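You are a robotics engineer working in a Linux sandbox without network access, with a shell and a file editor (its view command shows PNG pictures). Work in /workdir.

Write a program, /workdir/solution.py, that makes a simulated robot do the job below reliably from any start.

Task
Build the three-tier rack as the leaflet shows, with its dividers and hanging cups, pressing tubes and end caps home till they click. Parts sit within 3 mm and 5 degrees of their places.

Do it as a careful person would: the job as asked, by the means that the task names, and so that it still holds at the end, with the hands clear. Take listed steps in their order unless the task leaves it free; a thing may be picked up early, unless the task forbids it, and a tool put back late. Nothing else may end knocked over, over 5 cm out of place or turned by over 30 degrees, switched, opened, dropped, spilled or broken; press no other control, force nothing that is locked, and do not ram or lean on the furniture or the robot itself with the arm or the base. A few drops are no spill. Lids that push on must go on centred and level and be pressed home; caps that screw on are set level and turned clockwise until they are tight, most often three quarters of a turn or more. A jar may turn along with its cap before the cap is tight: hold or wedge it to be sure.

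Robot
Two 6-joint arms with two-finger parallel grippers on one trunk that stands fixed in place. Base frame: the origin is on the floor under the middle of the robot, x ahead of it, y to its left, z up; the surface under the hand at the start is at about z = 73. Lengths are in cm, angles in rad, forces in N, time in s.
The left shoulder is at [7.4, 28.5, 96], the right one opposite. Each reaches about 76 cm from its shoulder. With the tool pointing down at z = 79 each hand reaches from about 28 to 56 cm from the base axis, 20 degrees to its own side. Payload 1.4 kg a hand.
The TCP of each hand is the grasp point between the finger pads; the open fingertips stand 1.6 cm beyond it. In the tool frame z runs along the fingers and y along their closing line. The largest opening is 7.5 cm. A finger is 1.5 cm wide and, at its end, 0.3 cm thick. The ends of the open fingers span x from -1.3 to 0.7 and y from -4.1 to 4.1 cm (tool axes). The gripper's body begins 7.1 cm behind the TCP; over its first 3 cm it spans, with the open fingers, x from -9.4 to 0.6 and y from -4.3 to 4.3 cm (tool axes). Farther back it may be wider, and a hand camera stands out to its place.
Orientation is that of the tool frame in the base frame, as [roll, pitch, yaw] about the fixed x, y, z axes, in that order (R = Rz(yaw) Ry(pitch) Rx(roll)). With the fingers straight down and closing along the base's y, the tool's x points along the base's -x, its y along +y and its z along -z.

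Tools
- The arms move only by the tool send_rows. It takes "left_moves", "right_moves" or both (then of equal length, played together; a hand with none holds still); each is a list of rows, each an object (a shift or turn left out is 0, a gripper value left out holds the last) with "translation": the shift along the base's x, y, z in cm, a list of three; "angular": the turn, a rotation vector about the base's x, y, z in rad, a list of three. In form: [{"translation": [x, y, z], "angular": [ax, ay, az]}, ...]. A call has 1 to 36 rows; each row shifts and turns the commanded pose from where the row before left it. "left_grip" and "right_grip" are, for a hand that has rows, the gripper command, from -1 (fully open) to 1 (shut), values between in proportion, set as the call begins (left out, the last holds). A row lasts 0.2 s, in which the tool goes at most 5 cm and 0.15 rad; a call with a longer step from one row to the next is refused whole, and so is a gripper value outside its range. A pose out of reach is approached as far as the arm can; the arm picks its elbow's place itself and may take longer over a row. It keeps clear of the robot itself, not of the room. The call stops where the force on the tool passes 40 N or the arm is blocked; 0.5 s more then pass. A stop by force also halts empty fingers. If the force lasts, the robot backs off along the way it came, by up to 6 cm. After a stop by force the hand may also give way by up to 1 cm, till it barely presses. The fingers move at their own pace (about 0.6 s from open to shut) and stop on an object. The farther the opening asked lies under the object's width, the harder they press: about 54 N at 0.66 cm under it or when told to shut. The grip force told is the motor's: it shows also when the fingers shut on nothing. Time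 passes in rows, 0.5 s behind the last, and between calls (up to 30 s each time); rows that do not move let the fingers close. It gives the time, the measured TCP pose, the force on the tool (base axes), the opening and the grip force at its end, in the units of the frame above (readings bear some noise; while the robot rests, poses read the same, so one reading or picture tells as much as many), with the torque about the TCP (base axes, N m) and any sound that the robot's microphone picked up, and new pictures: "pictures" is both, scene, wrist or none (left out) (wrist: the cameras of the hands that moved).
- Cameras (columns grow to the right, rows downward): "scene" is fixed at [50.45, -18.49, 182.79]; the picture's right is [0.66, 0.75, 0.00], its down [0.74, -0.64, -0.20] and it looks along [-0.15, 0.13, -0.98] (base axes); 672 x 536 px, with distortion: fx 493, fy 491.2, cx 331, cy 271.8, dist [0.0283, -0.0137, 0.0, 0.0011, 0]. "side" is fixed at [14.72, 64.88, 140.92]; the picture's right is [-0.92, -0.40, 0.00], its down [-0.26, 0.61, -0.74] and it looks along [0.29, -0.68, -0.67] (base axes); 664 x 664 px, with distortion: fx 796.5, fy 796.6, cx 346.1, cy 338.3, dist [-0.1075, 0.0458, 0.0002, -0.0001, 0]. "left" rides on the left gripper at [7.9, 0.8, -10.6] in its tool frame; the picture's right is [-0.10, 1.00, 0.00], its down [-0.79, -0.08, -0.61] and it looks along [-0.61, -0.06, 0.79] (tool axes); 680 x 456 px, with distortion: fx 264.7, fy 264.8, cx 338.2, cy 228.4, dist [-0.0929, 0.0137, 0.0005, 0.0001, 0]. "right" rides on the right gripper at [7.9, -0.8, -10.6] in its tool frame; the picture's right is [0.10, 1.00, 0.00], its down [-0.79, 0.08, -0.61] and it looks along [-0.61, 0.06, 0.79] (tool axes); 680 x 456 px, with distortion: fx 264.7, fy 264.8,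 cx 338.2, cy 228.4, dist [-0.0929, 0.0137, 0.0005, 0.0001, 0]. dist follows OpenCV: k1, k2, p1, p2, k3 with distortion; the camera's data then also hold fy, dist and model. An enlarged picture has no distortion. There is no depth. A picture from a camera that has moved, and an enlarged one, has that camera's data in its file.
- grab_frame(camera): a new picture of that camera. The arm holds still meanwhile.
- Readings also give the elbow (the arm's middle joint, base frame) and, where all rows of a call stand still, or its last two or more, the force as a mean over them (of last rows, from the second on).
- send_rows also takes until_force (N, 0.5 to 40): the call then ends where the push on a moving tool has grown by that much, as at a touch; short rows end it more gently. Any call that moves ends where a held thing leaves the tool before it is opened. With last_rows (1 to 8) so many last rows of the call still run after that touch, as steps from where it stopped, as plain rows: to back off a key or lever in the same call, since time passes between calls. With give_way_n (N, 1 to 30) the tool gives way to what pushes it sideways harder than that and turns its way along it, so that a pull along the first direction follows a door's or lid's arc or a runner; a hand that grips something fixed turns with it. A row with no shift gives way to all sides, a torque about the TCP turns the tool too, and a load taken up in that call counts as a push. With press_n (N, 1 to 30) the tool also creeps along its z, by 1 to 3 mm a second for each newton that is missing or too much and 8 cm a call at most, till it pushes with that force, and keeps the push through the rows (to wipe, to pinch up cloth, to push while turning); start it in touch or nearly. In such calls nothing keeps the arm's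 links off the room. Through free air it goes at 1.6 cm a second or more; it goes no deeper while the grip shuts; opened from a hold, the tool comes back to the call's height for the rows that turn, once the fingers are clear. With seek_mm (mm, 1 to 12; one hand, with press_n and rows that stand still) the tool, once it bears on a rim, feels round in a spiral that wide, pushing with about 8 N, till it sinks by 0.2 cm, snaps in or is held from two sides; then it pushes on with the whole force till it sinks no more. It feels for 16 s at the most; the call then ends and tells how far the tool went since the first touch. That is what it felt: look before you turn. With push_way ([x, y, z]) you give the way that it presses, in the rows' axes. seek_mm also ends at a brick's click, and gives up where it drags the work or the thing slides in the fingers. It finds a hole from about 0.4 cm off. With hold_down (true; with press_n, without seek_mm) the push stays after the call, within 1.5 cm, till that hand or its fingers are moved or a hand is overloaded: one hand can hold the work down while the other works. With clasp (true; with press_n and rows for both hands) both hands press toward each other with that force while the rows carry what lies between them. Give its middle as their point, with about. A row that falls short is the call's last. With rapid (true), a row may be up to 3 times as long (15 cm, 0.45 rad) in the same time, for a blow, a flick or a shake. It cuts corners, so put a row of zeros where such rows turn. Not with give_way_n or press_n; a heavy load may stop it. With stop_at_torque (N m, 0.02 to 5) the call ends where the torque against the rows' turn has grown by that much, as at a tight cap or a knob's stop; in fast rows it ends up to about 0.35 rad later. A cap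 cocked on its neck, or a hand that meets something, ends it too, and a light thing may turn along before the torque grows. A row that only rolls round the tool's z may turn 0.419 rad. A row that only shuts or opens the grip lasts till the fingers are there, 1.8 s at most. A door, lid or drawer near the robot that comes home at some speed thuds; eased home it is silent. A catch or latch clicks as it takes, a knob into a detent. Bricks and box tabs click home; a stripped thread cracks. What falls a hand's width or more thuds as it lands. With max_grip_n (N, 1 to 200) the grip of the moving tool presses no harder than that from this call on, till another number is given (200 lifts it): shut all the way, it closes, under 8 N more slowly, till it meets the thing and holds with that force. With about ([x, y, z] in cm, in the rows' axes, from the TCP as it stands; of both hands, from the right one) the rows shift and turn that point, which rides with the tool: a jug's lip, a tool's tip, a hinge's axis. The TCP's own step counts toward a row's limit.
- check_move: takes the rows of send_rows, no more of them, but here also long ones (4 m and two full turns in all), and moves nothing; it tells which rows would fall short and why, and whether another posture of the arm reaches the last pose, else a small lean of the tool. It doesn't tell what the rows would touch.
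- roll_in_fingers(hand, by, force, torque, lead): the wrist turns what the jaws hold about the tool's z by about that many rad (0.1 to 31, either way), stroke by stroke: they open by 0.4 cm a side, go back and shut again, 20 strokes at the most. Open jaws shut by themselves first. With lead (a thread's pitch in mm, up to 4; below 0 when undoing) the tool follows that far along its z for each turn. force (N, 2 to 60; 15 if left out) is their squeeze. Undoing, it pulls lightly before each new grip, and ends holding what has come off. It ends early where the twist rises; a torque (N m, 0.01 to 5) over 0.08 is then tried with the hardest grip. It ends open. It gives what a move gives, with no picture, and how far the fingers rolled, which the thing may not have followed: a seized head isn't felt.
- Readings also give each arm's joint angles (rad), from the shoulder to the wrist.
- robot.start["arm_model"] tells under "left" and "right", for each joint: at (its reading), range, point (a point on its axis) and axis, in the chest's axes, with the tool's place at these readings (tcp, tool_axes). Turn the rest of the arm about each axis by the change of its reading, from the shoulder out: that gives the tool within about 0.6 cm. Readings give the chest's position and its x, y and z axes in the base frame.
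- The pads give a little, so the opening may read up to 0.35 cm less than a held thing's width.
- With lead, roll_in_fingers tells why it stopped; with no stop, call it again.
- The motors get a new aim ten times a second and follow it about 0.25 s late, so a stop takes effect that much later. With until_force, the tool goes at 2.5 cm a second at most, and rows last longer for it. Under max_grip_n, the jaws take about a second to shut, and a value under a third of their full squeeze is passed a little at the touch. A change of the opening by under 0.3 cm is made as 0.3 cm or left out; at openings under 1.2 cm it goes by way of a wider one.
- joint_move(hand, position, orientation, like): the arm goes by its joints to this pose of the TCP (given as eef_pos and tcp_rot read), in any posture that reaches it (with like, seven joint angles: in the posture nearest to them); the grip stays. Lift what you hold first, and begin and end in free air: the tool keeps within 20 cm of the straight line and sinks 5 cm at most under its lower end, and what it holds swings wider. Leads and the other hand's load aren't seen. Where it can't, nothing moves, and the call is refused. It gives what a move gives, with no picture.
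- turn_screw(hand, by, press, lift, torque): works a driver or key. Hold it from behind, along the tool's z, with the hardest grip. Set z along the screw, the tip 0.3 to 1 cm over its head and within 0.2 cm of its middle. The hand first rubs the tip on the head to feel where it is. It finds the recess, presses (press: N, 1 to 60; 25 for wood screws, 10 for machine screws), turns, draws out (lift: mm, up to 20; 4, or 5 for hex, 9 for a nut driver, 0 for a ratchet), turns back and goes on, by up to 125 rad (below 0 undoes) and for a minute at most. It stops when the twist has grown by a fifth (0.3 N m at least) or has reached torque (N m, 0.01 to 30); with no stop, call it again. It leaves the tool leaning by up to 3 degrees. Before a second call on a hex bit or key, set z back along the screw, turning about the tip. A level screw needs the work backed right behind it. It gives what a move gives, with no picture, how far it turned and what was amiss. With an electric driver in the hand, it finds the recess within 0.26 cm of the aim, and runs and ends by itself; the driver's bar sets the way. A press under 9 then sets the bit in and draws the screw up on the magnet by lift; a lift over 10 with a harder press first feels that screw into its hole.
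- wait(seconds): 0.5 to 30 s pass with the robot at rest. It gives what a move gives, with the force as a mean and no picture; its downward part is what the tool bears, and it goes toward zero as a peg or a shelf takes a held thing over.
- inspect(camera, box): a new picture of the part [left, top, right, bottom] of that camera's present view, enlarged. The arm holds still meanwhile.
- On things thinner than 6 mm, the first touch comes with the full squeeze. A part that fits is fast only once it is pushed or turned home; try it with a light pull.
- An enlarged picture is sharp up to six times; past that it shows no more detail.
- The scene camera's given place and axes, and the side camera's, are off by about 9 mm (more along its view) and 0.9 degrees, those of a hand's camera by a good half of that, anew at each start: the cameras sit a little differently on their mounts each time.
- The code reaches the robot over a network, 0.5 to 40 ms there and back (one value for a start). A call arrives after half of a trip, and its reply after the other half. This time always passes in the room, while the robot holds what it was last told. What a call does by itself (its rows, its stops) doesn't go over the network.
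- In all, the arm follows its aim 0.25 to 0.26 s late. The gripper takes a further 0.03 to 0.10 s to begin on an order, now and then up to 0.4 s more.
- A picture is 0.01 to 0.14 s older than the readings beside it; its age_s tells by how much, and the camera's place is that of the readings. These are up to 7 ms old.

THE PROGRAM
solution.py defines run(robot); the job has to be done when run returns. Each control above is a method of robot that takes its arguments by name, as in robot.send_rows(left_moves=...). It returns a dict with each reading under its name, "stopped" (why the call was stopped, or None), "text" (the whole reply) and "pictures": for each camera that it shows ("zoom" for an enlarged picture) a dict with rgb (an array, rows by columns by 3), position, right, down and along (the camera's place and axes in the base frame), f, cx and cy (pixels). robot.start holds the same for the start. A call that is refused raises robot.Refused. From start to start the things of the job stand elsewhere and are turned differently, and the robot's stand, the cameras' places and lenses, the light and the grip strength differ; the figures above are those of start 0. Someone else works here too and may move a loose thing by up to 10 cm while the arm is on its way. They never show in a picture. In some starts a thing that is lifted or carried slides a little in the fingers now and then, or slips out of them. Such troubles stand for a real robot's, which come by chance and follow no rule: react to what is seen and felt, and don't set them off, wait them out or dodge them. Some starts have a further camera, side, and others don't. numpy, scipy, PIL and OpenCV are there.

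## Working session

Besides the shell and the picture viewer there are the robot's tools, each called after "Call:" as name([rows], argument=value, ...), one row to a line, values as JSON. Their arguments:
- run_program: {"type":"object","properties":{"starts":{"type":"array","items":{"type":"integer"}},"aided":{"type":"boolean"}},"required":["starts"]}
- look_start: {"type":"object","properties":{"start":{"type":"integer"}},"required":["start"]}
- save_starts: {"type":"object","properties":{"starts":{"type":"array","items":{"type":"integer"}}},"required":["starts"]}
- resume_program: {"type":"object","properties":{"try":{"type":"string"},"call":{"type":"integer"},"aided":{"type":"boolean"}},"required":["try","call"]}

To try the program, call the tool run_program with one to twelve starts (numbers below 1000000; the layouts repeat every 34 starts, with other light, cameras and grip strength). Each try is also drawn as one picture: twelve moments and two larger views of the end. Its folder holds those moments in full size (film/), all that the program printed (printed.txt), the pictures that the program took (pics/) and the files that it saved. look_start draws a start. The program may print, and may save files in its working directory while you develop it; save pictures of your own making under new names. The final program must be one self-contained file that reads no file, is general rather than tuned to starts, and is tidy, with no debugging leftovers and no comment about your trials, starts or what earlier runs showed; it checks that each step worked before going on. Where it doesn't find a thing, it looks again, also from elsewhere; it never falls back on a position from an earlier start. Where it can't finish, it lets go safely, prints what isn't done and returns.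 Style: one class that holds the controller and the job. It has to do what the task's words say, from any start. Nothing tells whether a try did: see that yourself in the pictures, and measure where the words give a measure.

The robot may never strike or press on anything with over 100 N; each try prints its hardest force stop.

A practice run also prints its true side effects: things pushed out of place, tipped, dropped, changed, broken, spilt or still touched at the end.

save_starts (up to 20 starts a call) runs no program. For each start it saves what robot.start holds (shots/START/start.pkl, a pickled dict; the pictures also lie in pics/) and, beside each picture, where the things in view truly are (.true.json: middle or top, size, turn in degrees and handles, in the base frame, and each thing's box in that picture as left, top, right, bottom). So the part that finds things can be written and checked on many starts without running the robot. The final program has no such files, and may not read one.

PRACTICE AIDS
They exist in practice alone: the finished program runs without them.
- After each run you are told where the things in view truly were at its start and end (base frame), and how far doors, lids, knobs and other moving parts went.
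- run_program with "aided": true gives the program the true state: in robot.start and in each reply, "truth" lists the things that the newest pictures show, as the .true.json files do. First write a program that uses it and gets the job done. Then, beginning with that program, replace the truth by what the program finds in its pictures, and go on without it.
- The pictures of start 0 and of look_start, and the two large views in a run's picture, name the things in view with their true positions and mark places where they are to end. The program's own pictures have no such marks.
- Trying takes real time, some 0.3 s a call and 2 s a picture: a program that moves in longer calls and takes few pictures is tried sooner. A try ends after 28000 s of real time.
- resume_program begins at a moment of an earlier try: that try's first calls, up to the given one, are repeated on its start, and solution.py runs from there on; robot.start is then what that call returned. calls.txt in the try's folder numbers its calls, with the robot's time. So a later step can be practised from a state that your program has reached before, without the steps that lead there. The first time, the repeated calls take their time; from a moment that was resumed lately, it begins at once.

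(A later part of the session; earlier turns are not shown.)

```bash
cd /workdir; cat dev/src/a_geom.py dev/src/b_vis.py
```

```text
"""Builds the three-tier rack with two arms.

Every part has an edge model. The models are fitted to the pictures, and a
Kalman filter joins the fits into one estimate of the parts, the cameras'
mounts and the arms' joint errors. Each part is picked up, lined up by sight,
pressed home and checked. Lengths are in cm, angles in rad, forces in N.
"""
from itertools import product
from types import SimpleNamespace as Record

import cv2
import numpy as np
from numpy.linalg import inv, norm
from scipy.sparse.csgraph import dijkstra
from scipy.spatial import ConvexHull
from scipy.spatial.transform import Rotation

DEG = np.pi / 180
UP = np.array([0., 0., 1.])
TABLE = 73.6


# ---------------------------------------------------------------- poses

def unit(v):
    return v / (norm(v, axis=-1, keepdims=True) + 1e-12)


def pose(place=(0, 0, 0), turn=(0, 0, 0)):
    """The 4 x 4 matrix of a place and a rotation vector."""
    T = np.eye(4)
    T[:3, :3] = cv2.Rodrigues(np.array(turn, float))[0]
    T[:3, 3] = place
    return T


def frame(axes, place):
    """The 4 x 4 matrix of a place and three axes, made orthonormal."""
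    return pose(place, Rotation.from_matrix(np.transpose(axes)).as_rotvec())


def twist(T):
    """Place and rotation vector of a pose, as six numbers."""
    return np.r_[T[:3, 3], Rotation.from_matrix(T[:3, :3]).as_rotvec()]


def gap(A, B):
    """The shift and the turn that lead from pose A to pose B."""
    return B[:3, 3] - A[:3, 3], Rotation.from_matrix(B[:3, :3] @ A[:3, :3].T).as_rotvec()


def shifted(T, by):
    return pose(by) @ T


def apply(T, points):
    return np.asarray(points) @ T[:3, :3].T + T[:3, 3]


def carried(poses, points):
    """The points as each of many poses places them."""
    return points @ poses[:, :3, :3].transpose(0, 2, 1) + poses[:, None, :3, 3]


def adjoint(T):
    R = T[:3, :3]
    return np.block([[R, np.cross(T[:3, 3], R.T).T], [np.zeros((3, 3)), R]])


def downward(yaw, tilt):
    """Tool axes: fingers down, then leant forward by tilt, facing yaw."""
    return pose(turn=yaw * UP) @ pose(turn=(0, np.pi - tilt, 0))


# ---------------------------------------------------------------- shapes

def ring(radius, z, centre=(0, 0), count=32):
    angle = np.arange(count) * 2 * np.pi / count
    return np.c_[centre + radius * np.c_[np.cos(angle), np.sin(angle)], np.full(count, z)]


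def rounded(a, b, radius, z, centre=(0, 0)):
    """A rectangle of half sides a and b with round corners."""
    angle = (np.arange(4)[:, None] + np.linspace(0, 1, 5)).ravel() * np.pi / 2
    corner = np.repeat([(1, 1), (-1, 1), (-1, -1), (1, -1)], 5, 0) * (a - radius, b - radius)
    return np.c_[centre + corner + radius * np.c_[np.cos(angle), np.sin(angle)], np.full(20, z)]


def loft(rings, pitch=0.22):
    """Points on the convex edges of the skin through the rings.

    A row holds the point, the normals of its two faces, whether the edge is
    sharp, and the point at which its visibility is tested.
    """
    V = np.array(rings)
    W = np.roll(V, -1, 1)
    normal = unit(np.cross(W[:-1] - V[1:], W[1:] - V[:-1]))
    middle = (V[:-1] + V[1:] + W[:-1] + W[1:]) / 4
    around = V[1:-1], W[1:-1], normal[:-1], normal[1:], middle[1:] - middle[:-1]
    across = V[:-1], V[1:], np.roll(normal, 1, 1), normal, middle - np.roll(middle, 1, 1)
    A, B, n1, n2, step = (np.r_[a.reshape(-1, 3), b.reshape(-1, 3)] for a, b in zip(around, across))
    bend = (n1 * n2).sum(1)
    convex = ((n2 - n1) * step).sum(1) > 1e-4
    count = np.maximum(np.round(norm(B - A, axis=1) / pitch), 1).astype(int) * convex
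    i = np.repeat(np.arange(len(A)), count)
    t = (np.arange(len(i)) - (np.cumsum(count) - count)[i] + 0.5) / count[i]
    P = A[i] + t[:, None] * (B - A)[i]
    return np.c_[P, n1[i], n2[i], bend[i] < np.cos(35 * DEG), P]


def corners(low, high):
    return np.array(list(product(*zip(low, high))), float)


def solid(points):
    """The convex hull of points, as bounding planes and as a bounding box."""
    low, high = points.min(0), points.max(0)
    return Record(planes=np.unique(ConvexHull(points).equations.round(4), axis=0), points=points,
                  centre=(low + high) / 2, half=(high - low) / 2)


def skin(points, pitch):
    """Points about a pitch apart all over the convex hull of points."""
    cloud = [points]
    for triangle in points[ConvexHull(points).simplices]:
        n = int(2 * norm(triangle - np.roll(triangle, 1, 0), axis=1).max() / pitch) + 1
        cloud.append(np.array([(i, j, n - i - j) for i in range(n + 1) for j in range(n + 1 - i)]) @ triangle / n)
    cloud = np.vstack(cloud)
    return cloud[np.unique((cloud / pitch).round(), axis=0, return_index=True)[1]]


def shape(edges, *bodies):
    """Edges to be fitted, and convex bodies that hide and obstruct."""
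    points = np.vstack(bodies)
    low, high = points.min(0), points.max(0)
    return Record(edges=np.vstack(edges or [np.zeros((0, 13))]), solids=[solid(body) for body in bodies],
                  box=corners(low, high), centre=(low + high) / 2, points=points)


def block(a, b, low, high, centre=(0, 0)):
    square = np.array([(1, 1), (-1, 1), (-1, -1), (1, -1)])
    return [np.c_[centre + square * (a, b) * k, np.full(4, z)]
            for k, z in ((0, low), (1, low), (1, high), (0, high))]


def walls(a, b, thick, height):
    """The floor and the four walls of an open box, as convex bodies."""
    wall = [corners((a - thick, 0.3 - b, 0), (a, b - 0.3, height)),
            corners((0.3 - a, b - thick, 0), (a - 0.3, b, height))]
    floor = corners((0.3 - a, 0.3 - b, 0), (a - 0.3, b - 0.3, 0.3))
    return wall + [w * (-1, -1, 1) for w in wall] + [floor]


def turned(*sections):
    """A round part from the (radius, height) outlines of its convex sections."""
    outline = [point for section in sections for point in section]
    outline = [(0, outline[0][1])] + outline + [(0, outline[-1][1])]
    return shape([loft([ring(r, z) for r, z in outline], 0.15)],
                 *(np.vstack([ring(r, z, count=8) for r, z in section]) for section in sections))


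TRAY_HEIGHT = 3.6
SOCKETS = [(x * 8.975, y * 4.0) for x, y in product((1, -1), repeat=2)]


def tray_shape():
    a, b, thick, top = 8.0, 5.5, 0.25, TRAY_HEIGHT
    edges = [loft([rounded(a - 1, b - 1, 0.6, 0), rounded(a, b, 0.6, 0), rounded(a, b, 0.6, top - 0.03),
                   rounded(a - thick, b - thick, 0.35, top - 0.03),
                   rounded(a - thick, b - thick, 0.35, 0.3)], 0.3)]
    edges[0] = edges[0][(abs(edges[0][:, 0]) < a - 0.1) | (abs(abs(edges[0][:, 1]) - 4) > 0.9)]
    bodies = walls(a, b, thick, top - 0.03)
    for centre in SOCKETS:
        outline = (0.765, 0), (1.175, 0), (1.175, top), (0.765, top), (0.57, top - 0.18), (0.57, 2)
        socket = loft([ring(r, z, centre) for r, z in outline])
        socket[socket[:, 2] > top - 0.2, 12] = top
        edges.append(socket[abs(socket[:, 0]) > a + 0.1])
        bodies.append(np.r_[ring(1.175, 0, centre, 10), ring(1.175, top, centre, 10)])
    return shape(edges, *bodies)


def tube_shape(length):
    """Its origin is the middle of the lower shoulder."""
    return turned([(0.43, -1.4), (0.55, -1.28), (0.55, 0)], [(0.8, 0), (0.8, length)],
                  [(0.55, length), (0.55, length + 0.8), (0.27, length + 1.3)])


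def cap_shape():
    """Its origin is the middle of the head's underside."""
    return turned([(0.43, -1.0), (0.55, -0.88), (0.55, 0)],
                  [(1.05, 0), (1.05, 1.4), (0.85, 1.8), (0.5, 2.0)])


def cup_shape():
    """Its origin is the middle of the bottom; the hook is on the +y side."""
    a, b, thick, rim, top = 2.5, 1.7, 0.25, 4.5, 4.9
    body = [rounded(a - 1, b - 1, 0.55, 0), rounded(a, b, 0.55, 0), rounded(a, b, 0.55, rim),
            rounded(a - thick, b - thick, 0.3, rim), rounded(a - thick, b - thick, 0.3, 0.3)]
    roof = block(1.5, 0.475, top - 0.2, top, (0, 1.925))
    lip = block(1.5, 0.1, top - 1.4, top - 0.2, (0, 2.3))
    neck = block(1.5, 0.125, rim, top - 0.2, (0, 1.575))
    outer = loft(block(1.5, 0.475, top - 1.4, top, (0, 1.925)), 0.15)
    outer = outer[(outer[:, 2] > top - 0.3) | (outer[:, 1] > 2.3)]
    return shape([loft(body, 0.15), outer], *walls(a, b, thick, rim), *map(np.vstack, (roof, lip, neck)))


def slab_shape(a, b, height):
    rings = block(a, b, 0, height)
    return shape([loft(rings)], np.vstack(rings))


FINGER = [(-4.9, 0.9, -5.0, 1.95), (-1.25, 0.7, -2.75, 0.62), (0.15, 0.62, -1.78, 0.42), (1.5, 0.54, -0.58, 0.23)]


def finger_rings(width):
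    """Sections of the +y finger, from FINGER's height, two sides and thickness."""
    return [np.array([(near, width / 2 + thick, z), (far, width / 2 + 0.3 * thick, z),
                      (far, width / 2, z), (near, width / 2, z)]) for z, near, far, thick in FINGER]


def finger_edges(width):
    """The fingers' outline as their own camera sees it."""
    rings = finger_rings(width)
    edges = loft(rings + [np.tile(rings[-1].mean(0), (4, 1))], 0.1)
    x, y, z = edges[:, :3].T
    edges = edges[np.where(x > 0, y > width / 2 + 0.01, z > -2.5)]
    return np.r_[edges, edges * np.r_[np.tile((1, -1, 1), 3), 1, 1, -1, 1]]


def hand_shape(width, side):
    """Fingers, gripper body, wrist motors, and last the camera on its stick."""
    y = width / 2
    rings = [corners((-9.5, y, -7.6), (1.0, y + 2.7, -6))] + finger_rings(width)
    rings[1][1, 1] = y + 1.9
    finger = [np.r_[rings[0], rings[1]], np.r_[rings[1], rings[2]],
              np.r_[rings[2], rings[4], rings[4] + (0, 0, 0.1)]]
    return shape([], *finger, *(f * (1, -1, 1) for f in finger),
                 corners((-9.5, -4.6, -9.4), (1.0, 4.6, -6.8)), corners((-7.6, -3.3, -22), (-1.2, 3.3, -9)),
                 corners((-2, side * 0.8 - 0.7, -13.5), (8, side * 0.8 + 0.7, -12)),
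                 corners((6.9, side * 0.8 - 1.4, -14.1), (10.3, side * 0.8 + 1.4, -10.6)))


# ---------------------------------------------------------------- pictures

def lens(picture):
    """A picture with its lens data; camera points map to it by project."""
    rgb = picture["rgb"]
    return Record(rgb=rgb, size=np.array(rgb.shape[1::-1]), dist=picture.get("dist"), blurs={},
                  f=np.array([picture["f"], picture.get("fy", picture["f"])]),
                  c=np.array([picture["cx"], picture["cy"]]) - 0.5)


def camera_pose(picture):
    return frame([picture[k] for k in ("right", "down", "along")], picture["position"])


def project(view, points):
    u = points[..., :2] / np.maximum(points[..., 2:], 0.5)
    if view.dist is not None:
        k1, k2, p1, p2 = view.dist[:4]
        x, y = u[..., 0], u[..., 1]
        r2 = np.minimum(x * x + y * y, 4)
        k = 1 + k1 * r2 + k2 * r2 * r2
        u = np.stack([x * k + 2 * p1 * x * y + p2 * (r2 + 2 * x * x),
                      y * k + 2 * p2 * x * y + p1 * (r2 + 2 * y * y)], -1)
    return u * view.f + view.c


GAMMA = 1.8


def blurred(view, sigma):
    if sigma not in view.blurs:
        view.blurs[sigma] = cv2.GaussianBlur(((view.rgb.astype(np.float32) + 20) / 128) ** GAMMA, (0, 0), sigma)
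    return view.blurs[sigma]


def sample(image, pixels):
    pixels = pixels.astype(np.float32)
    return cv2.remap(image, pixels[..., 0], pixels[..., 1], cv2.INTER_LINEAR,
                     borderMode=cv2.BORDER_REPLICATE)


def hidden(points, blockers):
    """Which points, in camera axes, lie behind a (pose, solids) blocker."""
    out = np.zeros(len(points), bool)
    rays = unit(points)
    for T, solids in blockers:
        centres = apply(T, [s.centre for s in solids])
        radii = norm([s.half for s in solids], axis=1)
        near = (rays @ centres.T) ** 2 > (centres ** 2).sum(1) - radii ** 2
        for k in np.flatnonzero(near.any(0)):
            i = np.flatnonzero(near[:, k] & ~out)
            normals = solids[k].planes[:, :3] @ T[:3, :3].T
            room = normals @ T[:3, 3] - solids[k].planes[:, 3] - 0.04
            rate = points[i] @ normals.T
            t = room / np.where(abs(rate) < 1e-9, 1e-9, rate)
            out[i] = np.where(rate < 0, t, 0).max(1) < np.where(rate >= 0, t, 1).min(1)
    return out


def outline(view, T, edges, up, blockers=()):
    """The edge points that show when the shape has pose T in camera axes.

    Each gets its normal in the picture, and the side that should be the
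    brighter one because it faces up (0 where that is unknown).
    """
    eye = unit(inv(T)[:3, 3] - edges[:, :3])
    a, b = (eye * edges[:, 3:6]).sum(1), (eye * edges[:, 6:9]).sum(1)
    keep = np.where(edges[:, 9] > 0, np.maximum(a, b) > 0.03, a * b < 0)
    X = apply(T, edges[:, :3])
    u = project(view, X[keep])
    keep[keep] = (X[keep, 2] > 2) & (u > 4).all(1) & (u < view.size - 5).all(1)
    keep[keep] = ~hidden(apply(T, edges[keep, 10:]), blockers)
    edges, X, a, b = edges[keep], X[keep], a[keep], b[keep]
    tangent = unit(np.cross(edges[:, 3:6], edges[:, 6:9])) @ T[:3, :3].T
    tangent = unit(project(view, X + 0.02 * tangent) - project(view, X))
    l1, l2 = edges[:, 3:6] @ up, edges[:, 6:9] @ up
    light = np.where(a > 0.1, l1, 0.6 * (l2 < 0.6) * l2 / 0.6) - np.where(b > 0.1, l2, (l1 < 0.6) * l1)
    return Record(points=edges[:, :3], normals=tangent[:, ::-1] * (1, -1), kept=keep,
                  bright=np.sign(light) * (abs(light) > 0.25) * edges[:, 9])


def find_edges(view, pixels, line, reach):
    """Offset and contrast of the likeliest picture edge along each normal."""
    sigma = 0.8 if reach < 4 else 1.2 if reach < 8 else 1.8
    steps = np.arange(-reach - 2, reach + 3)
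    path = pixels[:, None] + steps[:, None] * line.normals[:, None]
    side = 2 * sigma * line.normals[:, None, ::-1] * (1, -1)
    strips = [sample(blurred(view, sigma), path + k * side) for k in (-1, 0, 1)]
    total = sum(strips)
    light = total.mean(1, keepdims=True) / 3 * GAMMA
    slope = (total[:, 2:] - total[:, :-2]) / 6 / light
    skew = (strips[2] - strips[0])[:, 1:-1] / (4 * sigma) / light
    strength = np.sqrt((slope ** 2).mean(-1)) * sigma
    merit = strength - 1.5 * np.sqrt((skew ** 2).mean(-1)) * sigma
    merit *= np.where(line.bright[:, None] * slope.mean(-1) < 0, 0.3, 1)
    peak = (strength[:, 1:-1] >= strength[:, :-2]) & (strength[:, 1:-1] > strength[:, 2:])
    merit = np.clip(merit[:, 1:-1], 0, 0.05) * peak
    best = (merit * np.exp(-1.4 * (steps[2:-2] / reach) ** 2)).argmax(1)
    rows = np.arange(len(pixels))
    a, b, c = (strength[rows, best + k] for k in range(3))
    fine = np.clip((a - c) / np.minimum(2 * (a - 2 * b + c), -1e-6), -0.5, 0.5)
    return best - reach + fine, merit[rows, best]


def edge_maps(view, shrink):
    """Edge strength for 16 signed and 8 unsigned directions, spread a little."""
    key = "maps", shrink
    if key not in view.blurs:
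        image = cv2.resize(cv2.log(blurred(view, 1.2)) / GAMMA, None, fx=1 / shrink, fy=1 / shrink,
                           interpolation=cv2.INTER_AREA)
        gx, gy = (cv2.Sobel(image, -1, *order, scale=1 / 8) for order in ((1, 0), (0, 1)))
        xx, yy, xy = (gx * gx).mean(-1), (gy * gy).mean(-1), (gx * gy).mean(-1)
        size = np.sqrt(np.hypot(xx - yy, 2 * xy))
        angle = np.arctan2(2 * xy, xx - yy) / 2
        angle += np.pi * (gx.mean(-1) * np.cos(angle) + gy.mean(-1) * np.sin(angle) < 0)
        sector, size = angle * 8 / np.pi, size ** 2 / (size ** 2 + 0.02 ** 2)
        maps = [size * np.clip(1.7 - abs((sector - k + 8) % 16 - 8), 0, 1) for k in range(16)]
        maps += [maps[k] + maps[k + 8] for k in range(8)]
        view.blurs[key] = np.stack([cv2.GaussianBlur(cv2.dilate(m.astype(np.float32), None), (0, 0), 0.8)
                                    for m in maps])
    return view.blurs[key]


def edge_score(view, shrink, points, line, pick):
    """Mean edge strength under each set of camera points."""
    maps = edge_maps(view, shrink)
    normals, bright = line.normals[pick], line.bright[pick]
    sector = np.round(np.arctan2(normals[:, 1], normals[:, 0]) * 8 / np.pi).astype(int)
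    sector = np.where(bright == 0, 16 + sector % 8, (sector + 8 * (bright < 0)) % 16)
    u = np.floor((project(view, points) + 0.5) / shrink).astype(int)
    return maps[sector, u[..., 1].clip(0, maps.shape[1] - 1), u[..., 0].clip(0, maps.shape[2] - 1)].mean(-1)


def coarse_search(view, T, cov, line, blur):
    """The best twist out of rounds of random ones, drawn ever closer."""
    rng = np.random.default_rng(0)
    pick = rng.permutation(len(line.points))[:130]
    root = np.linalg.cholesky(cov)
    draws = 1.3 * rng.normal(size=(3000 if blur > 12 else 600, 6))
    for shrink in (8, 6, 4, 4, 2, 2)[0 if blur > 30 else 2 if blur > 8 else 4:]:
        x = draws @ root.T
        turn = T[:3, :3] @ Rotation.from_rotvec(x[:, 3:]).as_matrix()
        points = line.points[pick] @ turn.transpose(0, 2, 1) + apply(T, x[:, :3])[:, None]
        score = edge_score(view, shrink, points, line, pick) - 0.002 * (draws ** 2).sum(1)
        best = draws[np.argsort(-score)[:25]]
        spread = 0.4 * np.cov(best.T) + 0.0004 * np.eye(6)
        draws = np.r_[best, best[rng.integers(0, 12, 700)] + rng.multivariate_normal(np.zeros(6), spread, 700)]
    return root @ draws[0]


def pixel_rates(view, T, line):
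    """The edge points' pixels, and their motion along the normals per twist."""
    X = apply(T, line.points)
    u = project(view, X)
    rate = np.stack([((project(view, X + 1e-3 * e) - u) * line.normals).sum(1) for e in np.eye(3)], 1)
    rate = 1e3 * rate @ T[:3, :3]
    return u, np.c_[rate, np.cross(line.points, rate)]


def fit_shape(view, prior, cov, edges, up, blockers):
    """Fits a shape's pose in camera axes, given a prior and its covariance.

    blockers(T) lists what may hide the shape when it has pose T. The result
    holds the share of edge points that were found, and what the picture says
    about the twist from the prior, in information form.
    """
    line = outline(view, prior, edges, up, blockers(prior))
    if len(line.points) < 25:
        return None
    cov = cov + 1e-8 * np.eye(6)
    rates = pixel_rates(view, prior, line)[1]
    blur = np.sqrt(((rates @ cov) * rates).sum(1).mean())
    x = coarse_search(view, prior, cov, line, blur) if blur > 2 else np.zeros(6)
    T = prior @ pose(x[:3], x[3:])
    for stage, reach in enumerate((7, 5, 4, 3, 3)):
        if stage == 3 or (stage == 0 and blur > 2):
            line = outline(view, T, edges, up, blockers(T))
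            if len(line.points) < 25:
                return None
        u, rates = pixel_rates(view, T, line)
        offset, merit = find_edges(view, u, line, reach)
        x, step = twist(inv(prior) @ T), np.zeros(6)
        for _ in range(4):
            miss = offset - rates @ step
            weight = np.minimum(merit / 0.02, 1) ** 2 / (1 + (miss / (0.2 * reach)) ** 2) ** 1.5
            weight /= 1.5 + len(weight) / 150
            info = (rates.T * weight) @ rates
            pull = (rates.T * weight) @ (offset + rates @ x)
            step = np.linalg.solve(info + inv(cov), pull) - x
        T = T @ pose(step[:3], step[3:])
    found = (abs(offset - rates @ step) < 1.6) & (merit > 0.005)
    x = x + step
    return Record(T=T, info=info, pull=pull, quality=found.mean(), found=found, line=line,
                  surprise=np.sqrt(x @ inv(cov) @ x), blur=blur)
```

```bash
cd /workdir; cat dev/src/c_arm.py dev/src/e_core.py
```

```text
# ---------------------------------------------------------------- arms

JOINTS = [0, 1, 3, 4, 5, 6]


def screw(point, axis):
    S = np.zeros((4, 4))
    S[:3] = np.c_[np.cross(np.eye(3), axis), np.cross(point, axis)]
    return S


def links(screws, q):
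    """How far each of the six links has moved at joint angles q."""
    T, moved = np.eye(4), []
    for S, angle in zip(screws, np.moveaxis(q, -1, 0)):
        angle = angle[..., None, None]
        T = T @ (np.eye(4) + np.sin(angle) * S + (1 - np.cos(angle)) * S @ S)
        moved.append(T)
    return moved


def arm_model(start, name):
    """The joints and the tool of an arm, with all joints at zero."""
    model, chest = start["arm_model"][name], np.array(start["chest position"])
    at, limits, points, axes = (np.array(model[k])[JOINTS] for k in ("at", "range", "point", "axis"))
    back = links(map(screw, points + chest, unit(axes)), -at)
    points = np.array([apply(T, p) for T, p in zip(back, points + chest)])
    axes = np.round([T[:3, :3] @ a for T, a in zip(back, axes)])
    home = back[-1] @ frame(model["tool_axes"], model["tcp"] + chest)
    home[:3, :3] = home[:3, :3].round()
    screws = list(map(screw, points, axes))
    points[4, 0] = points[5, 0]
    return Record(name=name, side=-axes[0, 2], limits=limits, points=points, home=home, screws=screws)


def forward(arm, q):
    return links(arm.screws, q)[-1] @ arm.home


def inverse(arm, T):
    """Joint angles for tool poses T; out of reach, the elbow comes out straight."""
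    move, s = T @ inv(arm.home), arm.side
    wrist = move[..., :3, :3] @ arm.points[4] + move[..., :3, 3] - arm.points[0]
    yaw = np.arctan2(wrist[..., 1], wrist[..., 0])
    M = Rotation.from_rotvec(-yaw[..., None] * UP).as_matrix() @ move[..., :3, :3]
    pitch = np.arctan2(-s * M[..., 0, 1], -s * M[..., 2, 1])
    shoulder, upper, fore, last = np.diff(arm.points[:5], axis=0) @ (1j, 0, 1)
    span = wrist[..., 2] + 1j * norm(wrist[..., :2], axis=-1) - shoulder - last * np.exp(1j * pitch)
    cosine = (abs(span) ** 2 - abs(upper) ** 2 - abs(fore) ** 2) / abs(2 * upper * fore)
    elbow = np.arccos(cosine.clip(-1, 1)) - np.angle(fore / upper)
    lean = np.angle(span / (upper + fore * np.exp(1j * elbow)))
    return np.stack([-s * yaw, lean, elbow, np.angle(np.exp(1j * (pitch - lean - elbow))),
                     np.arccos(M[..., 1, 1].clip(-1, 1)),
                     np.arctan2(-s * M[..., 1, 0], s * M[..., 1, 2])], -1)


def strain(arm, q):
    """Grows as joints near their limits or the elbow straightens; 1 or more is out of reach."""
    low, high = arm.limits.T + [(0, 0, 0.45, 0, 0.25, 0), (0, 0, 0, 0, -0.25, 0)]
    return np.clip(1.2 - np.minimum(q - low, high - q) / 0.35, 0, None).max(-1) ** 2


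def limb_shapes(arm):
    """Upper arm, forearm and wrist link, with all joints at zero."""
    ball = corners((-3.4, -4, -3.4), (3.4, 4, 3.4))
    shoulder, elbow, pitch, wrist = arm.points[1:5, None] + ball
    bodies = (shoulder, elbow), (elbow, pitch), (pitch, wrist - (5.5, 0, 0), wrist)
    return [shape([], np.vstack(body)) for body in bodies]


def clearance(points, obstacles, reach=3.0):
    """How far, up to reach, each set of points keeps off the (pose, shape) obstacles."""
    flat = points.reshape(-1, 3)
    x, y, z = flat.T.copy()
    room = np.full(len(flat), reach)
    for T, body in obstacles:
        box = apply(T, body.box)
        low, high = box.min(0) - reach, box.max(0) + reach
        i = np.flatnonzero((x > low[0]) & (x < high[0]) & (y > low[1]) & (y < high[1])
                           & (z > low[2]) & (z < high[2]))
        local = apply(inv(T), flat[i]).T
        for s in body.solids if len(i) else ():
            d = abs(local - s.centre[:, None]) - s.half[:, None]
            room[i] = np.minimum(room[i], norm(np.maximum(d, 0), axis=0) + np.minimum(d.max(0), 0))
    return room.reshape(points.shape[:2]).min(1)


# ---------------------------------------------------------------- the controller and the job

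REACH = np.array([45, 45, 35, 25, 20, 14])
STILL = {"translation": [0, 0, 0]}


class RackBuilder:
    """Trouble in a step is raised as RuntimeError; the step is then tried anew."""

    def __init__(self, robot):
        self.robot, self.reading = robot, robot.start
        self.rng = np.random.default_rng(0)
        self.nodes, self.cov = [], np.zeros((0, 0))
        self.parts, self.fences = [], [(np.eye(4), shape([], corners((-15, -44, 76), (15, 44, 90))))]
        self.table = self.node(pose(TABLE * UP), (0, 0, 0.2, 0, 0, 0))
        self.arms = [self.new_arm(name) for name in ("left", "right")]
        scene = robot.start["pictures"]["scene"]
        self.scene = self.node(camera_pose(scene), (0.6, 0.6, 1.2, 0.012, 0.012, 0.012),
                               name="scene", view=lens(scene))

    def new_arm(self, name):
        arm = self.node(np.eye(4), np.zeros(6), **vars(arm_model(self.robot.start, name)))
        arm.q = arm.aim = self.joints(arm)
        arm.bias, arm.bias_slot = np.zeros(6), self.grow((0.015, 0.015, 0.015, 0.03, 0.05, 0.05))
        picture = self.robot.start["pictures"][name]
        arm.mount = inv(forward(arm, arm.q)) @ camera_pose(picture)
        arm.eye = self.node(arm.mount, (0.3, 0.3, 0.6, 0.006, 0.006, 0.006), arm, name=name, view=lens(picture))
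        arm.width, arm.load = self.reading[name + "_width"], None
        arm.limbs = limb_shapes(arm)
        arm.skins = [skin(limb.points, 4) for limb in arm.limbs]
        return arm

    def other(self, arm):
        return self.arms[arm is self.arms[0]]

    # ------------------------------------------------------------ the estimate

    def grow(self, spread):
        """Adds six states to the filter."""
        n = len(self.cov)
        self.cov = np.pad(self.cov, (0, 6))
        self.cov[n:, n:] = np.diag(np.square(spread))
        return slice(n, n + 6)

    def node(self, local, spread, parent=None, **fields):
        """An uncertain pose, local to a parent; its states are a twist in its own axes."""
        self.nodes.append(Record(local=local, parent=parent, slot=self.grow(spread), bias=None, **fields))
        return self.nodes[-1]

    def where(self, node):
        if node is None:
            return np.eye(4)
        base = self.where(node.parent) if node.bias is None else forward(node, node.q + node.bias)
        return base @ node.local

    def rates(self, node):
        """A node's twist in the base frame per unit of each state."""
        if node is None:
            return np.zeros((6, len(self.cov)))
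        J = self.rates(node.parent)
        J[:, node.slot] = adjoint(self.where(node))
        if node.bias is not None:
            S = [T @ S @ inv(T) for T, S in zip(links(node.screws, node.q + node.bias), node.screws)]
            J[:, node.bias_slot] = np.array(S)[:, (0, 1, 2, 2, 0, 1), (3, 3, 3, 1, 2, 0)].T
        return J

    def relative(self, node, other):
        """A node's pose in another's axes, and its twist there per unit of each state."""
        T = self.where(node)
        return inv(self.where(other)) @ T, adjoint(inv(T)) @ (self.rates(node) - self.rates(other))

    def update(self, H, info, pull, floor):
        """Takes in what is known of the twist H @ states, and trusts it no finer than floor."""
        gain = self.cov @ H.T @ inv(np.eye(6) + info @ (H @ self.cov @ H.T + floor))
        step = gain @ pull
        self.cov -= gain @ info @ H @ self.cov
        self.cov = (self.cov + self.cov.T) / 2
        for node in self.nodes:
            node.local = node.local @ pose(*step[node.slot].reshape(2, 3))
        for arm in self.arms:
            arm.bias = arm.bias + step[arm.bias_slot]

    def loosen(self, node, spread, axes=None, keep=1.0):
        """Adds doubt along the base's axes about the node's middle, or along the given frame."""
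        T = self.where(node)
        if axes is None:
            axes = pose(apply(T, node.shape.centre))
        A = adjoint(inv(T) @ axes) * spread
        self.cov[node.slot] *= keep
        self.cov[:, node.slot] *= keep
        self.cov[node.slot, node.slot] += A @ A.T

    def attach(self, node, parent):
        """From now on the node rides with this parent."""
        node.local, H = self.relative(node, parent)
        node.parent = parent
        F = np.eye(len(self.cov))
        F[node.slot] = H
        self.cov = F @ self.cov @ F.T

    def put(self, node, parent, local, spread):
        """Forgets the node's past and starts from a new pose."""
        node.parent, node.local = parent, local
        self.loosen(node, spread, keep=0)

    def follow(self, arm, q):
        """Takes new joint readings; the farther the arm has gone, the less its last small error holds."""
        way = norm(REACH * (q - arm.q))
        if way > 0.01:
            keep = 0.97 * np.exp(-way / 40)
            arm.q, arm.local = q, pose(*keep * twist(arm.local).reshape(2, 3))
            spread = np.sqrt(1 - keep ** 2) * np.repeat((0.15, 0.005), 3)
            self.loosen(arm, spread, self.where(arm), keep)

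    # ------------------------------------------------------------ looking

    def robot_shapes(self, arm, q=None):
        """The (pose, shape) pairs of an arm, with its hand last."""
        q = arm.q + arm.bias if q is None else q
        hand = forward(arm, q) @ arm.local, hand_shape(arm.width, arm.side)
        return list(zip(links(arm.screws, q)[1:4], arm.limbs)) + [hand]

    def blockers(self, eye, but=None):
        """What may hide things from a camera, as (pose in its axes, solids)."""
        things = [(self.where(part), part.shape.solids) for part in self.parts if part is not but]
        for arm in self.arms:
            shapes = [(T, body.solids) for T, body in self.robot_shapes(arm)]
            things += [(shapes[-1][0], shapes[-1][1][:-2])] if arm.eye is eye else shapes
        back = inv(self.where(eye))
        return [(back @ T, solids) for T, solids in things]

    def picture(self, eye, points=None):
        """A new picture, enlarged to show the points; None if they are out of view."""
        if points is None:
            reply = self.robot.grab_frame(camera=eye.name)
        else:
            X, size = apply(inv(self.where(eye)), points), eye.view.size
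            u = project(eye.view, X[X[:, 2] > 2]).clip(0, size)
            if len(u) == 0 or np.ptp(u, axis=0).min() < 2:
                return None
            half = size / 2 * np.clip((np.ptp(u, axis=0) / size).max(), 1 / 6, 1)
            middle = np.clip((u.min(0) + u.max(0)) / 2, half, size - half)
            reply = self.robot.inspect(camera=eye.name, box=np.r_[middle - half, middle + half].astype(int).tolist())
        picture, = reply["pictures"].values()
        if eye.parent is not None:
            self.follow(eye.parent, inverse(eye.parent, camera_pose(picture) @ inv(eye.parent.mount)))
        return Record(eye=eye, **vars(lens(picture)))

    def fit(self, view, part):
        """Fits a part to a picture, without changing the estimate."""
        prior, H = self.relative(part, view.eye)
        floor = np.diag(np.repeat((0.012, 0.0012), 3) ** 2)
        others = self.blockers(view.eye, part)
        fit = fit_shape(view, prior, H @ self.cov @ H.T + floor, part.shape.edges, self.where(part)[2, :3],
                        lambda T: [(T, part.shape.solids)] + others)
        return fit and Record(H=H, floor=floor, **vars(fit))

    def refine(self, view, part):
        """Updates the estimate if the part shows about where it should, and tells whether it did."""
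        fit = self.fit(view, part)
        if fit is None or fit.quality < 0.6 or fit.surprise > 7:
            return False
        self.update(fit.H, fit.info, fit.pull, fit.floor)
        return True

    def look(self, eye, *parts, margin=1.5):
        """One picture of the parts; tells of each whether it showed."""
        points = np.vstack([apply(self.where(part), part.shape.box) for part in parts])
        view = self.picture(eye, (points[:, None] + corners([-margin] * 3, [margin] * 3)).reshape(-1, 3))
        return [view is not None and self.refine(view, part) for part in parts]

    def see_fingers(self, arm, view):
        """Finds how a hand's camera sits from the fingers' outline."""
        prior, H = self.relative(arm, arm.eye)
        floor = np.diag(np.repeat((0.05, 0.01), 3) ** 2)
        fit = fit_shape(view, prior, H @ self.cov @ H.T, finger_edges(arm.width), np.zeros(3), lambda T: [])
        if fit is None or fit.quality < 0.7:
            return False
        self.update(H, fit.info, fit.pull, floor)
        return True

    # ------------------------------------------------------------ planning

    def obstacles(self, arm, but=(), other=True):
        """What an arm has to keep off, as (pose, shape) pairs."""
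        things = [(self.where(part), part.shape) for part in self.parts
                  if part.parent is not arm and not any(part is b for b in but)
                  and (other or part.parent is not self.other(arm))]
        things.append((self.where(self.table), slab_shape(200, 200, -20)))
        return things + self.fences + (self.robot_shapes(self.other(arm)) if other else [])

    def hand_skin(self, arm, width=None):
        """Points on the hand and on its load, in tool axes."""
        solids = hand_shape(arm.width if width is None else width, arm.side).solids
        points = [skin(s.points, pitch) for s, pitch in zip(solids, (2, 1.5, 0.8) * 2 + (2.5, 3, 2, 2))]
        if arm.load is not None and width is None:
            points.append(apply(arm.load.local, arm.load.skin))
        return np.vstack(points)

    def room(self, arm, q, hand, obstacles):
        """The clearance of an arm at each of the true joint angles q."""
        moved = links(arm.screws, q)
        upper = arm.skins[0][arm.skins[0][:, 2] > arm.points[1, 2] + 8]
        points = [carried(T, p) for T, p in zip(moved[1:4], [upper] + arm.skins[1:])]
        return clearance(np.concatenate(points + [carried(moved[5] @ arm.home, hand)], 1), obstacles)

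    def route(self, arm, goal):
        """Joint angles between which straight moves lead clear of everything to the goal."""
        hand, obstacles = self.hand_skin(arm), self.obstacles(arm)
        ends = np.array([arm.q + arm.bias, goal])
        T = forward(arm, ends)
        near = [shifted(E, way * d) for E in T for d in (2, 5, 9, 14)
                for way in (UP, -E[:3, 2], UP - E[:3, 2], (-1, 0, 0.3) * np.ones(3))]
        spots = np.r_[ends, inverse(arm, np.array(near))]
        for count in (20, 80, 250):
            mix = ends[0] + self.rng.uniform(0, 1, (count, 1)) * (goal - ends[0])
            high = forward(arm, mix + self.rng.normal(size=mix.shape) * (0.1 + count / 400))
            high[:, :3, 3] += self.rng.uniform((-8, 0, 0), (0, 0, 14), (count, 3))
            spots = np.r_[spots, inverse(arm, high)]
            room = self.room(arm, spots, hand, obstacles)
            keep = (np.arange(len(spots)) < 2) | ((strain(arm, spots) < 1) & (room > 1.2))
            spots, room = spots[keep], room[keep]
            way = norm(REACH * (spots[:, None] - spots), axis=-1)
            cost, free = way + 10 + 4 * (6 - room[:, None] - room), np.zeros(way.shape, bool)
            for _ in range(100 + count):
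                before = dijkstra(cost, indices=1, return_predecessors=True)[1]
                path = [0]
                while path[-1] > 1 or len(path) == 1:
                    path.append(before[path[-1]])
                if path[-1] < 0:
                    break
                for a, b in zip(path, path[1:]):
                    if not free[a, b]:
                        t = np.linspace(0, 1, int(way[a, b] / 2.5) + 3)[1:-1]
                        need = np.minimum(room[a] + 0.1 * t * way[a, b], room[b] + 0.1 * (1 - t) * way[a, b])
                        q = spots[a] + t[:, None] * (spots[b] - spots[a])
                        free[a, b] = (self.room(arm, q, hand, obstacles) > np.minimum(need - 0.4, 2.3)).all()
                    if not free[a, b]:
                        cost[a, b] = cost[b, a] = np.inf
                        break
                else:
                    return spots[path[1:]]
        raise RuntimeError(f"the {arm.name} arm finds no free way")

    # ------------------------------------------------------------ moving

    def joints(self, arm):
        return np.array(self.reading[arm.name + "_joint angles"])[JOINTS]

    def take_reading(self, reading):
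        self.reading = reading
        for arm in self.arms:
            arm.width = reading[arm.name + "_width"]
            if abs(self.joints(arm) - arm.q).max() > 0.004:
                self.follow(arm, self.joints(arm))

    def send(self, arm, aims, rest=0, **options):
        """Commands a run of joint angles as rows; tells whether it ran through."""
        T = forward(arm, np.vstack([arm.aim, aims]))
        rows = [{"translation": shift.tolist(), "angular": turn.tolist()}
                for shift, turn in map(gap, T, T[1:])] + [STILL] * rest
        for k in range(0, len(rows), 36):
            self.take_reading(self.robot.send_rows(**{arm.name + "_moves": rows[k:k + 36]}, **options))
            self.follow(arm, self.joints(arm))
            if self.reading["stopped"]:
                arm.aim = arm.q
                return False
        arm.aim = np.array(aims[-1])
        return True

    def legs(self, arm, path, speed):
        """Rows of joint angles through the path, easing in and out of each leg."""
        aims = []
        for a, b in zip([arm.aim, *path], path):
            T = forward(arm, np.linspace(a, b, 21))
            steps = norm(list(map(gap, T, T[1:])), axis=-1).max(0) * 20
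            count = int(max(steps / (4.5, 0.135)) * np.pi / 2 / speed) + 2
            aims.append(a + (1 - np.cos(np.linspace(0, np.pi, count + 1)[1:, None])) / 2 * (b - a))
        return np.vstack(aims)

    def aim_for(self, arm, T):
        """The joint readings at which the tool truly has pose T."""
        return inverse(arm, T @ inv(arm.local)) - arm.bias

    def travel(self, arm, q):
        """Goes round everything to the true joint angles q."""
        if not self.send(arm, self.legs(arm, self.route(arm, q) - arm.bias, 1), rest=1):
            raise RuntimeError(f"the {arm.name} arm was stopped: {self.reading['stopped']}")

    def grip(self, arm, width, **options):
        self.send(arm, [arm.aim], **{arm.name + "_grip": 1 - width / 3.75}, **options)
```

```bash
cd /workdir; cat dev/build.sh dev/bundle.py dev/devlib.py dev/exp2.py dev/fake.py dev/grid.py dev/showlog.py
```

```text
#!/bin/bash
# build.sh [final]
cd /workdir; cat dev/src/*.py > dev/main.py
if [ "$1" = final ]; then cp dev/main.py solution.py; else cat dev/main.py dev/hooks.py > solution.py; fi
import sys,pickle,time; sys.path.insert(0,'dev')
from main import *
np.set_printoptions(precision=3,suppress=True,linewidth=170)
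def overlay(v,T,line,ok=None,sc=1,im=None):
    u=project(v,apply(T,line.points))
    if im is None:
        im=cv2.resize(v.rgb[...,::-1],None,fx=sc,fy=sc,interpolation=cv2.INTER_CUBIC); im=(255*(im/255.)**.7).astype(np.uint8)
    for i,p in enumerate(u): cv2.circle(im,tuple(np.round(((p+.5)*sc-.5)*8).astype(int)),7,(0,255,0) if ok is None or ok[i] else (0,0,255),-1,cv2.LINE_AA,3)
    return im
def montage(ims,n,out='dev/g.png',sc=1):
    if sc!=1: ims=[cv2.resize(i,None,fx=sc,fy=sc,interpolation=cv2.INTER_AREA) for i in ims]
    h=max(i.shape[0] for i in ims); w=max(i.shape[1] for i in ims)
    ims=[cv2.copyMakeBorder(i,0,h-i.shape[0],0,w-i.shape[1],0) for i in ims]
    while len(ims)%n: ims.append(np.zeros((h,w,3),np.uint8))
    cv2.imwrite(out,np.vstack([np.hstack(ims[i:i+n]) for i in range(0,len(ims),n)]))
def bundle(obs,make,p,sig,reaches=(10,7,5,4,3,3,3),covs=None):
    """obs: Records(view,A (camera from group),g group, arg, up); pose = A@pose(x_g)."""
    p=np.array(p,float); p0=p.copy(); sig=np.array(sig,float); G=len(covs); x=np.zeros((G,6)); P=len(p)
    for reach in reaches:
        n=P+6*G; H=np.zeros((n,n)); b=np.zeros(n); cache={}; q=[]
        for o in obs:
            if o.arg not in cache:
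                s=make(p,o.arg); D=[]
                for k in range(P):
                    e=make(p+1e-6*np.eye(P)[k],o.arg).edges
                    if len(e)!=len(s.edges): e=2*s.edges-make(p-1e-6*np.eye(P)[k],o.arg).edges
                    D.append((e-s.edges)[:,:3]/1e-6)
                cache[o.arg]=s,np.array(D)
            s,D=cache[o.arg]; T=o.A@pose(x[o.g,:3],x[o.g,3:])
            line=outline(o.view,T,s.edges,o.up,[(T,s.solids)]+getattr(o,'block',[])); o.T=T; o.line=line
            if len(line.points)<5: o.ok=None; continue
            u,r=pixel_rates(o.view,T,line); off,m=find_edges(o.view,u,line,reach)
            w=np.minimum(m/.02,1)**2/(1+(off/(.4*reach))**2)**1.5
            Jp=(D[:,line.kept]*r[None,:,:3]).sum(-1).T; J=np.c_[Jp,r]; idx=np.r_[np.arange(P),P+6*o.g+np.arange(6)]
            H[np.ix_(idx,idx)]+=(J.T*w)@J; b[idx]+=(J.T*w)@off; o.ok=(abs(off)<1.2)&(m>.005); q.append(o.ok.mean())
        H[:P,:P]+=np.diag(1/sig**2); b[:P]-=(p-p0)/sig**2
        for g in range(G):
            i=slice(P+6*g,P+6*g+6); I=inv(covs[g]); H[i,i]+=I; b[i]-=I@x[g]
        d=np.linalg.solve(H,b); p+=d[:P]; x+=d[P:].reshape(G,6)
    print('q',np.mean(q),'p',p,'\nsd',np.sqrt(np.diag(inv(H))[:P]))
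    return p,x
"""dev helpers used by hooks"""
import pickle,json,time,os,sys
import numpy as np
np.set_printoptions(precision=3,suppress=True,linewidth=190)
class Logged:
    """robot proxy: counts calls and keeps light copies of the replies"""
    def __init__(s,robot,keep=False):
        s.robot=robot; s.start=robot.start; s.Refused=robot.Refused; s.n=0; s.log=[]; s.keep=keep; s.tag=''; s.last=robot.start
    def __getattr__(s,name):
        def call(**kw):
            r=getattr(s.robot,name)(**kw); s.n+=1
            if 'time_s' in r: s.last=r
            if s.keep: s.log.append(dict(n=s.n,name=name,tag=s.tag,kw=kw,r=r,last={k:v for k,v in s.last.items() if k!='pictures'}))
            return r
        return call


import sys; sys.path.insert(0,'/workdir/dev')
from devlib import *
def truth_parts(B,things):
    out={}
    for t in things:
        n=t['name']; c=np.array(t['centre']); R=pose(turn=np.radians(t['yaw'])*UP)
        sh=tray_shape() if 'rack tray' in n else slab_shape(.2,5.15,4) if 'divider' in n else cup_shape() if 'cup' in n else tube_shape(10 if 'white' in n else 7.5)
        T=pose(c)@R@pose(-sh.centre)
        p=B.node(np.eye(4),np.zeros(6),name=n,shape=sh); B.put(p,B.table,inv(B.where(B.table))@T,(.1,.1,.02,.002,.002,.02)); B.parts.append(p); out.setdefault(n.split()[0]+n.split()[-1],[]).append(p)
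    return out
def run(robot):
    R=Logged(robot,True); B=RackBuilder(R); st=robot.start
    import glob; s=int(os.getcwd().split('start')[-1])%34
    P=truth_parts(B,json.load(open(f'/workdir/shots/{s}/pics/000_scene.true.json'))['things'])
    w=np.mean([B.where(p)[:3,3] for p in P['longtube']],0); x0,y0=w[0]-10.5,w[1]-28
    B.fences+=[(pose((w[0]+4.5,y0,TABLE),(0,30*DEG,0)),shape([],corners((0,-70,0),(20,70,31)))),(pose((w[0],w[1]+19,TABLE)),shape([],corners((-30,0,0),(20,40,10)))),
               (pose((w[0],y0-30,TABLE)),slab_shape(2,9,11)),(pose((x0,y0-30,TABLE)),slab_shape(2,12,4))]
    park=lambda a:inverse(a,shifted(downward(1.15*a.side,.35),(20,60*a.side,102)))
    for a in B.arms:
        R.tag='fingers'; print(B.see_fingers(a,B.picture(a.eye)),twist(inv(a.mount)@a.eye.local))
    for a in B.arms[::-1]: B.travel(a,park(a))
    R.tag='scene'; B.picture(B.scene)
    for dy in (-30,0,30): B.picture(B.scene,corners((x0-22,y0+dy-17,74),(x0+15,y0+dy+17,78)))
    rng=np.random.default_rng(s)
    def view(a,X,dist,el,n=300):
        for k in range(n):
            yaw=rng.uniform(-2.2,2.2); e=rng.uniform(*el)*DEG; d=rng.uniform(*dist)
            T=downward(yaw+rng.normal()*.2,np.pi/2-e-(38-rng.uniform(8,22))*DEG)@pose(turn=(rng.normal()*.15,0,0))
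            C=X+d*np.array([-np.cos(yaw)*np.cos(e),-np.sin(yaw)*np.cos(e),np.sin(e)]); T[:3,3]=C-T[:3,:3]@a.mount[:3,3]
            q=inverse(a,T)
            if strain(a,q)<.8 and B.room(a,q[None],B.hand_skin(a),B.obstacles(a))[0]>2.9:
                try: B.travel(a,q)
                except RuntimeError as e: print(e); continue
                B.take_reading(R.wait(seconds=.5)); return True
    cream=P['creamtray'][0]
    for a in B.arms:
        own=P['greentray' if a.side>0 else 'pinktray'][0]
        for k in range(16):
            p=(cream,own)[k%2]
            if view(a,apply(B.where(p),p.shape.centre),(20,34),(30,75)):
                R.tag='cal '+p.name; ok=B.look(a.eye,p,margin=3 if k<2 else 1.5); print(a.name,k,ok,a.bias/DEG,twist(a.local))
                if k%4==0:
                    R.tag='fingerzoom'; B.picture(a.eye,apply(B.where(a),corners((0,-6,-4),(1,6,3))))
                if k in (6,7,10,11):
                    R.tag='ribs '+p.name; B.picture(a.eye,apply(B.where(p),corners((-4,-5.5,0),(4,5.5,3.6))))
        T=lambda p:apply(B.where(p),p.shape.centre)
        targets=[('cup',T(p),3.5) for p in P['purplecup'] for k in range(2)]
        if a.side>0: targets+=[('white',w+(0,0,4.5),11)]*2+[('divs',np.array([x0,w[1],76]),10)]*3
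        else: targets+=[('blue',np.array([w[0],y0-30,79]),10)]*2+[('caps',np.array([x0,y0-30,75]),12)]*3
        for name,X,r in targets:
            if view(a,X,(17,24),(20,65)):
                R.tag='full'; v=B.picture(a.eye); [B.refine(v,p) for p in (cream,own)]
                R.tag=name; B.picture(a.eye,X+r*np.r_[np.eye(3),-np.eye(3)]*(1 if r<4 else (.5,1,.6))); R.log[-1]['C']=B.where(a.eye)
                if name in('caps','white','blue','divs'):
                    for dy in((-9,-2.3,9) if name=='caps' else (-2.3,)):
                        R.tag=name+'z'; B.picture(a.eye,X+(0,dy,5*(r==11)+3.5*(name=='blue'))+(6 if name=='divs' else 2.5)*np.r_[np.eye(3),-np.eye(3)]); R.log[-1]['C']=B.where(a.eye)
        B.travel(a,park(a))
    pickle.dump(dict(start=st,log=R.log,parts=[(p.name,B.where(p)) for p in B.parts],arms=[(a.bias,a.mount,a.eye.local) for a in B.arms]),open('log.pkl','wb'))
"""kinematic fake robot for dry runs: python dev/fake.py START"""
import sys,pickle,os,time; sys.path.insert(0,'/workdir'); import solution as S, numpy as np
from scipy.spatial.transform import Rotation
class Fake:
    class Refused(Exception): pass
    def __init__(s,n):
        s.start=pickle.load(open(f'/workdir/shots/{n}/start.pkl','rb')); s.A={h:S.arm_model(s.start,h) for h in('left','right')}
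        s.T={h:S.forward(a,np.array(s.start[h+'_joint angles'])[S.JOINTS]) for h,a in s.A.items()}; s.w=dict(left=7.5,right=7.5); s.t=0
        s.M={h:np.linalg.inv(s.T[h])@S.camera_pose(s.start['pictures'][h]) for h in s.A}
    def rep(s):
        r=dict(s.start,stopped=None,pictures={},time_s=s.t,text='')
        for h,a in s.A.items(): r[h+'_joint angles']=np.insert(S.inverse(a,s.T[h]),2,0); r[h+'_width']=s.w[h]; r[h+'_eef_pos']=s.T[h][:3,3]
        return r
    def send_rows(s,**kw):
        for h in s.A:
            rows=kw.get(h+'_moves',[]); assert len(rows)<=36; s.t+=.2*len(rows)+.25
            for r in rows:
                d=np.array(r['translation']); w=np.array(r.get('angular',[0,0,0]),float); assert np.linalg.norm(d)<=5 and np.linalg.norm(w)<=.15,(d,w)
                s.T[h][:3,3]+=d; s.T[h][:3,:3]=Rotation.from_rotvec(w).as_matrix()@s.T[h][:3,:3]
            if h+'_grip' in kw: s.w[h]=3.75*(1-kw[h+'_grip'])
        return s.rep()
    def wait(s,seconds): s.t+=seconds; return s.rep()
    def grab_frame(s,camera,box=None):
        p=dict(s.start['pictures'][camera]); s.t+=1
        if camera in s.A:
            C=s.T[camera]@s.M[camera]; p.update(position=C[:3,3],right=C[:3,0],down=C[:3,1],along=C[:3,2])
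        return dict(stopped=None,text='',pictures={camera:p})
    inspect=grab_frame
if __name__=='__main__':
    n=int(sys.argv[1]); os.makedirs(f'/tmp/fake_start{n}',exist_ok=True); os.chdir(f'/tmp/fake_start{n}'); t=time.time(); F=Fake(n); S.run(F); print('cpu',time.time()-t,'sim',F.t)
import cv2,sys,numpy as np
# grid.py out ncols scale files...
out=sys.argv[1]; n=int(sys.argv[2]); sc=float(sys.argv[3]); ims=[cv2.imread(f) for f in sys.argv[4:]]
ims=[cv2.resize(i,None,fx=sc,fy=sc,interpolation=cv2.INTER_AREA if sc<1 else cv2.INTER_CUBIC) for i in ims]
h=max(i.shape[0] for i in ims); w=max(i.shape[1] for i in ims)
L=[]
for i,f in zip(ims,sys.argv[4:]):
    c=np.zeros((h,w,3),np.uint8); c[:i.shape[0],:i.shape[1]]=i; cv2.putText(c,f.split('/')[-1][:-4],(3,14),0,0.45,(0,255,255),1); L.append(c)
while len(L)%n: L.append(np.zeros((h,w,3),np.uint8))
cv2.imwrite(out,np.vstack([np.hstack(L[i:i+n]) for i in range(0,len(L),n)]))
import pickle,sys,cv2,numpy as np
# showlog.py rundir out ncols scale idx...
L=pickle.load(open(sys.argv[1]+'/log.pkl','rb'))
if len(sys.argv)==2:
    print([(i,e['tag'],e['cam']) for i,e in enumerate(L)]); sys.exit()
n=int(sys.argv[3]); sc=float(sys.argv[4]); ims=[]
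for i in map(int,sys.argv[5:]):
    im=L[i]['pic']['rgb'][...,::-1].copy(); im=cv2.resize(im,None,fx=sc,fy=sc,interpolation=cv2.INTER_AREA if sc<1 else cv2.INTER_CUBIC)
    cv2.putText(im,'%d %s'%(i,L[i]['tag']),(3,14),0,0.45,(0,255,255),1); ims.append(im)
h=max(i.shape[0] for i in ims); w=max(i.shape[1] for i in ims)
ims=[cv2.copyMakeBorder(i,0,h-i.shape[0],0,w-i.shape[1],0) for i in ims]
while len(ims)%n: ims.append(np.zeros((h,w,3),np.uint8))
cv2.imwrite(sys.argv[2],np.vstack([np.hstack(ims[i:i+n]) for i in range(0,len(ims),n)]))
```

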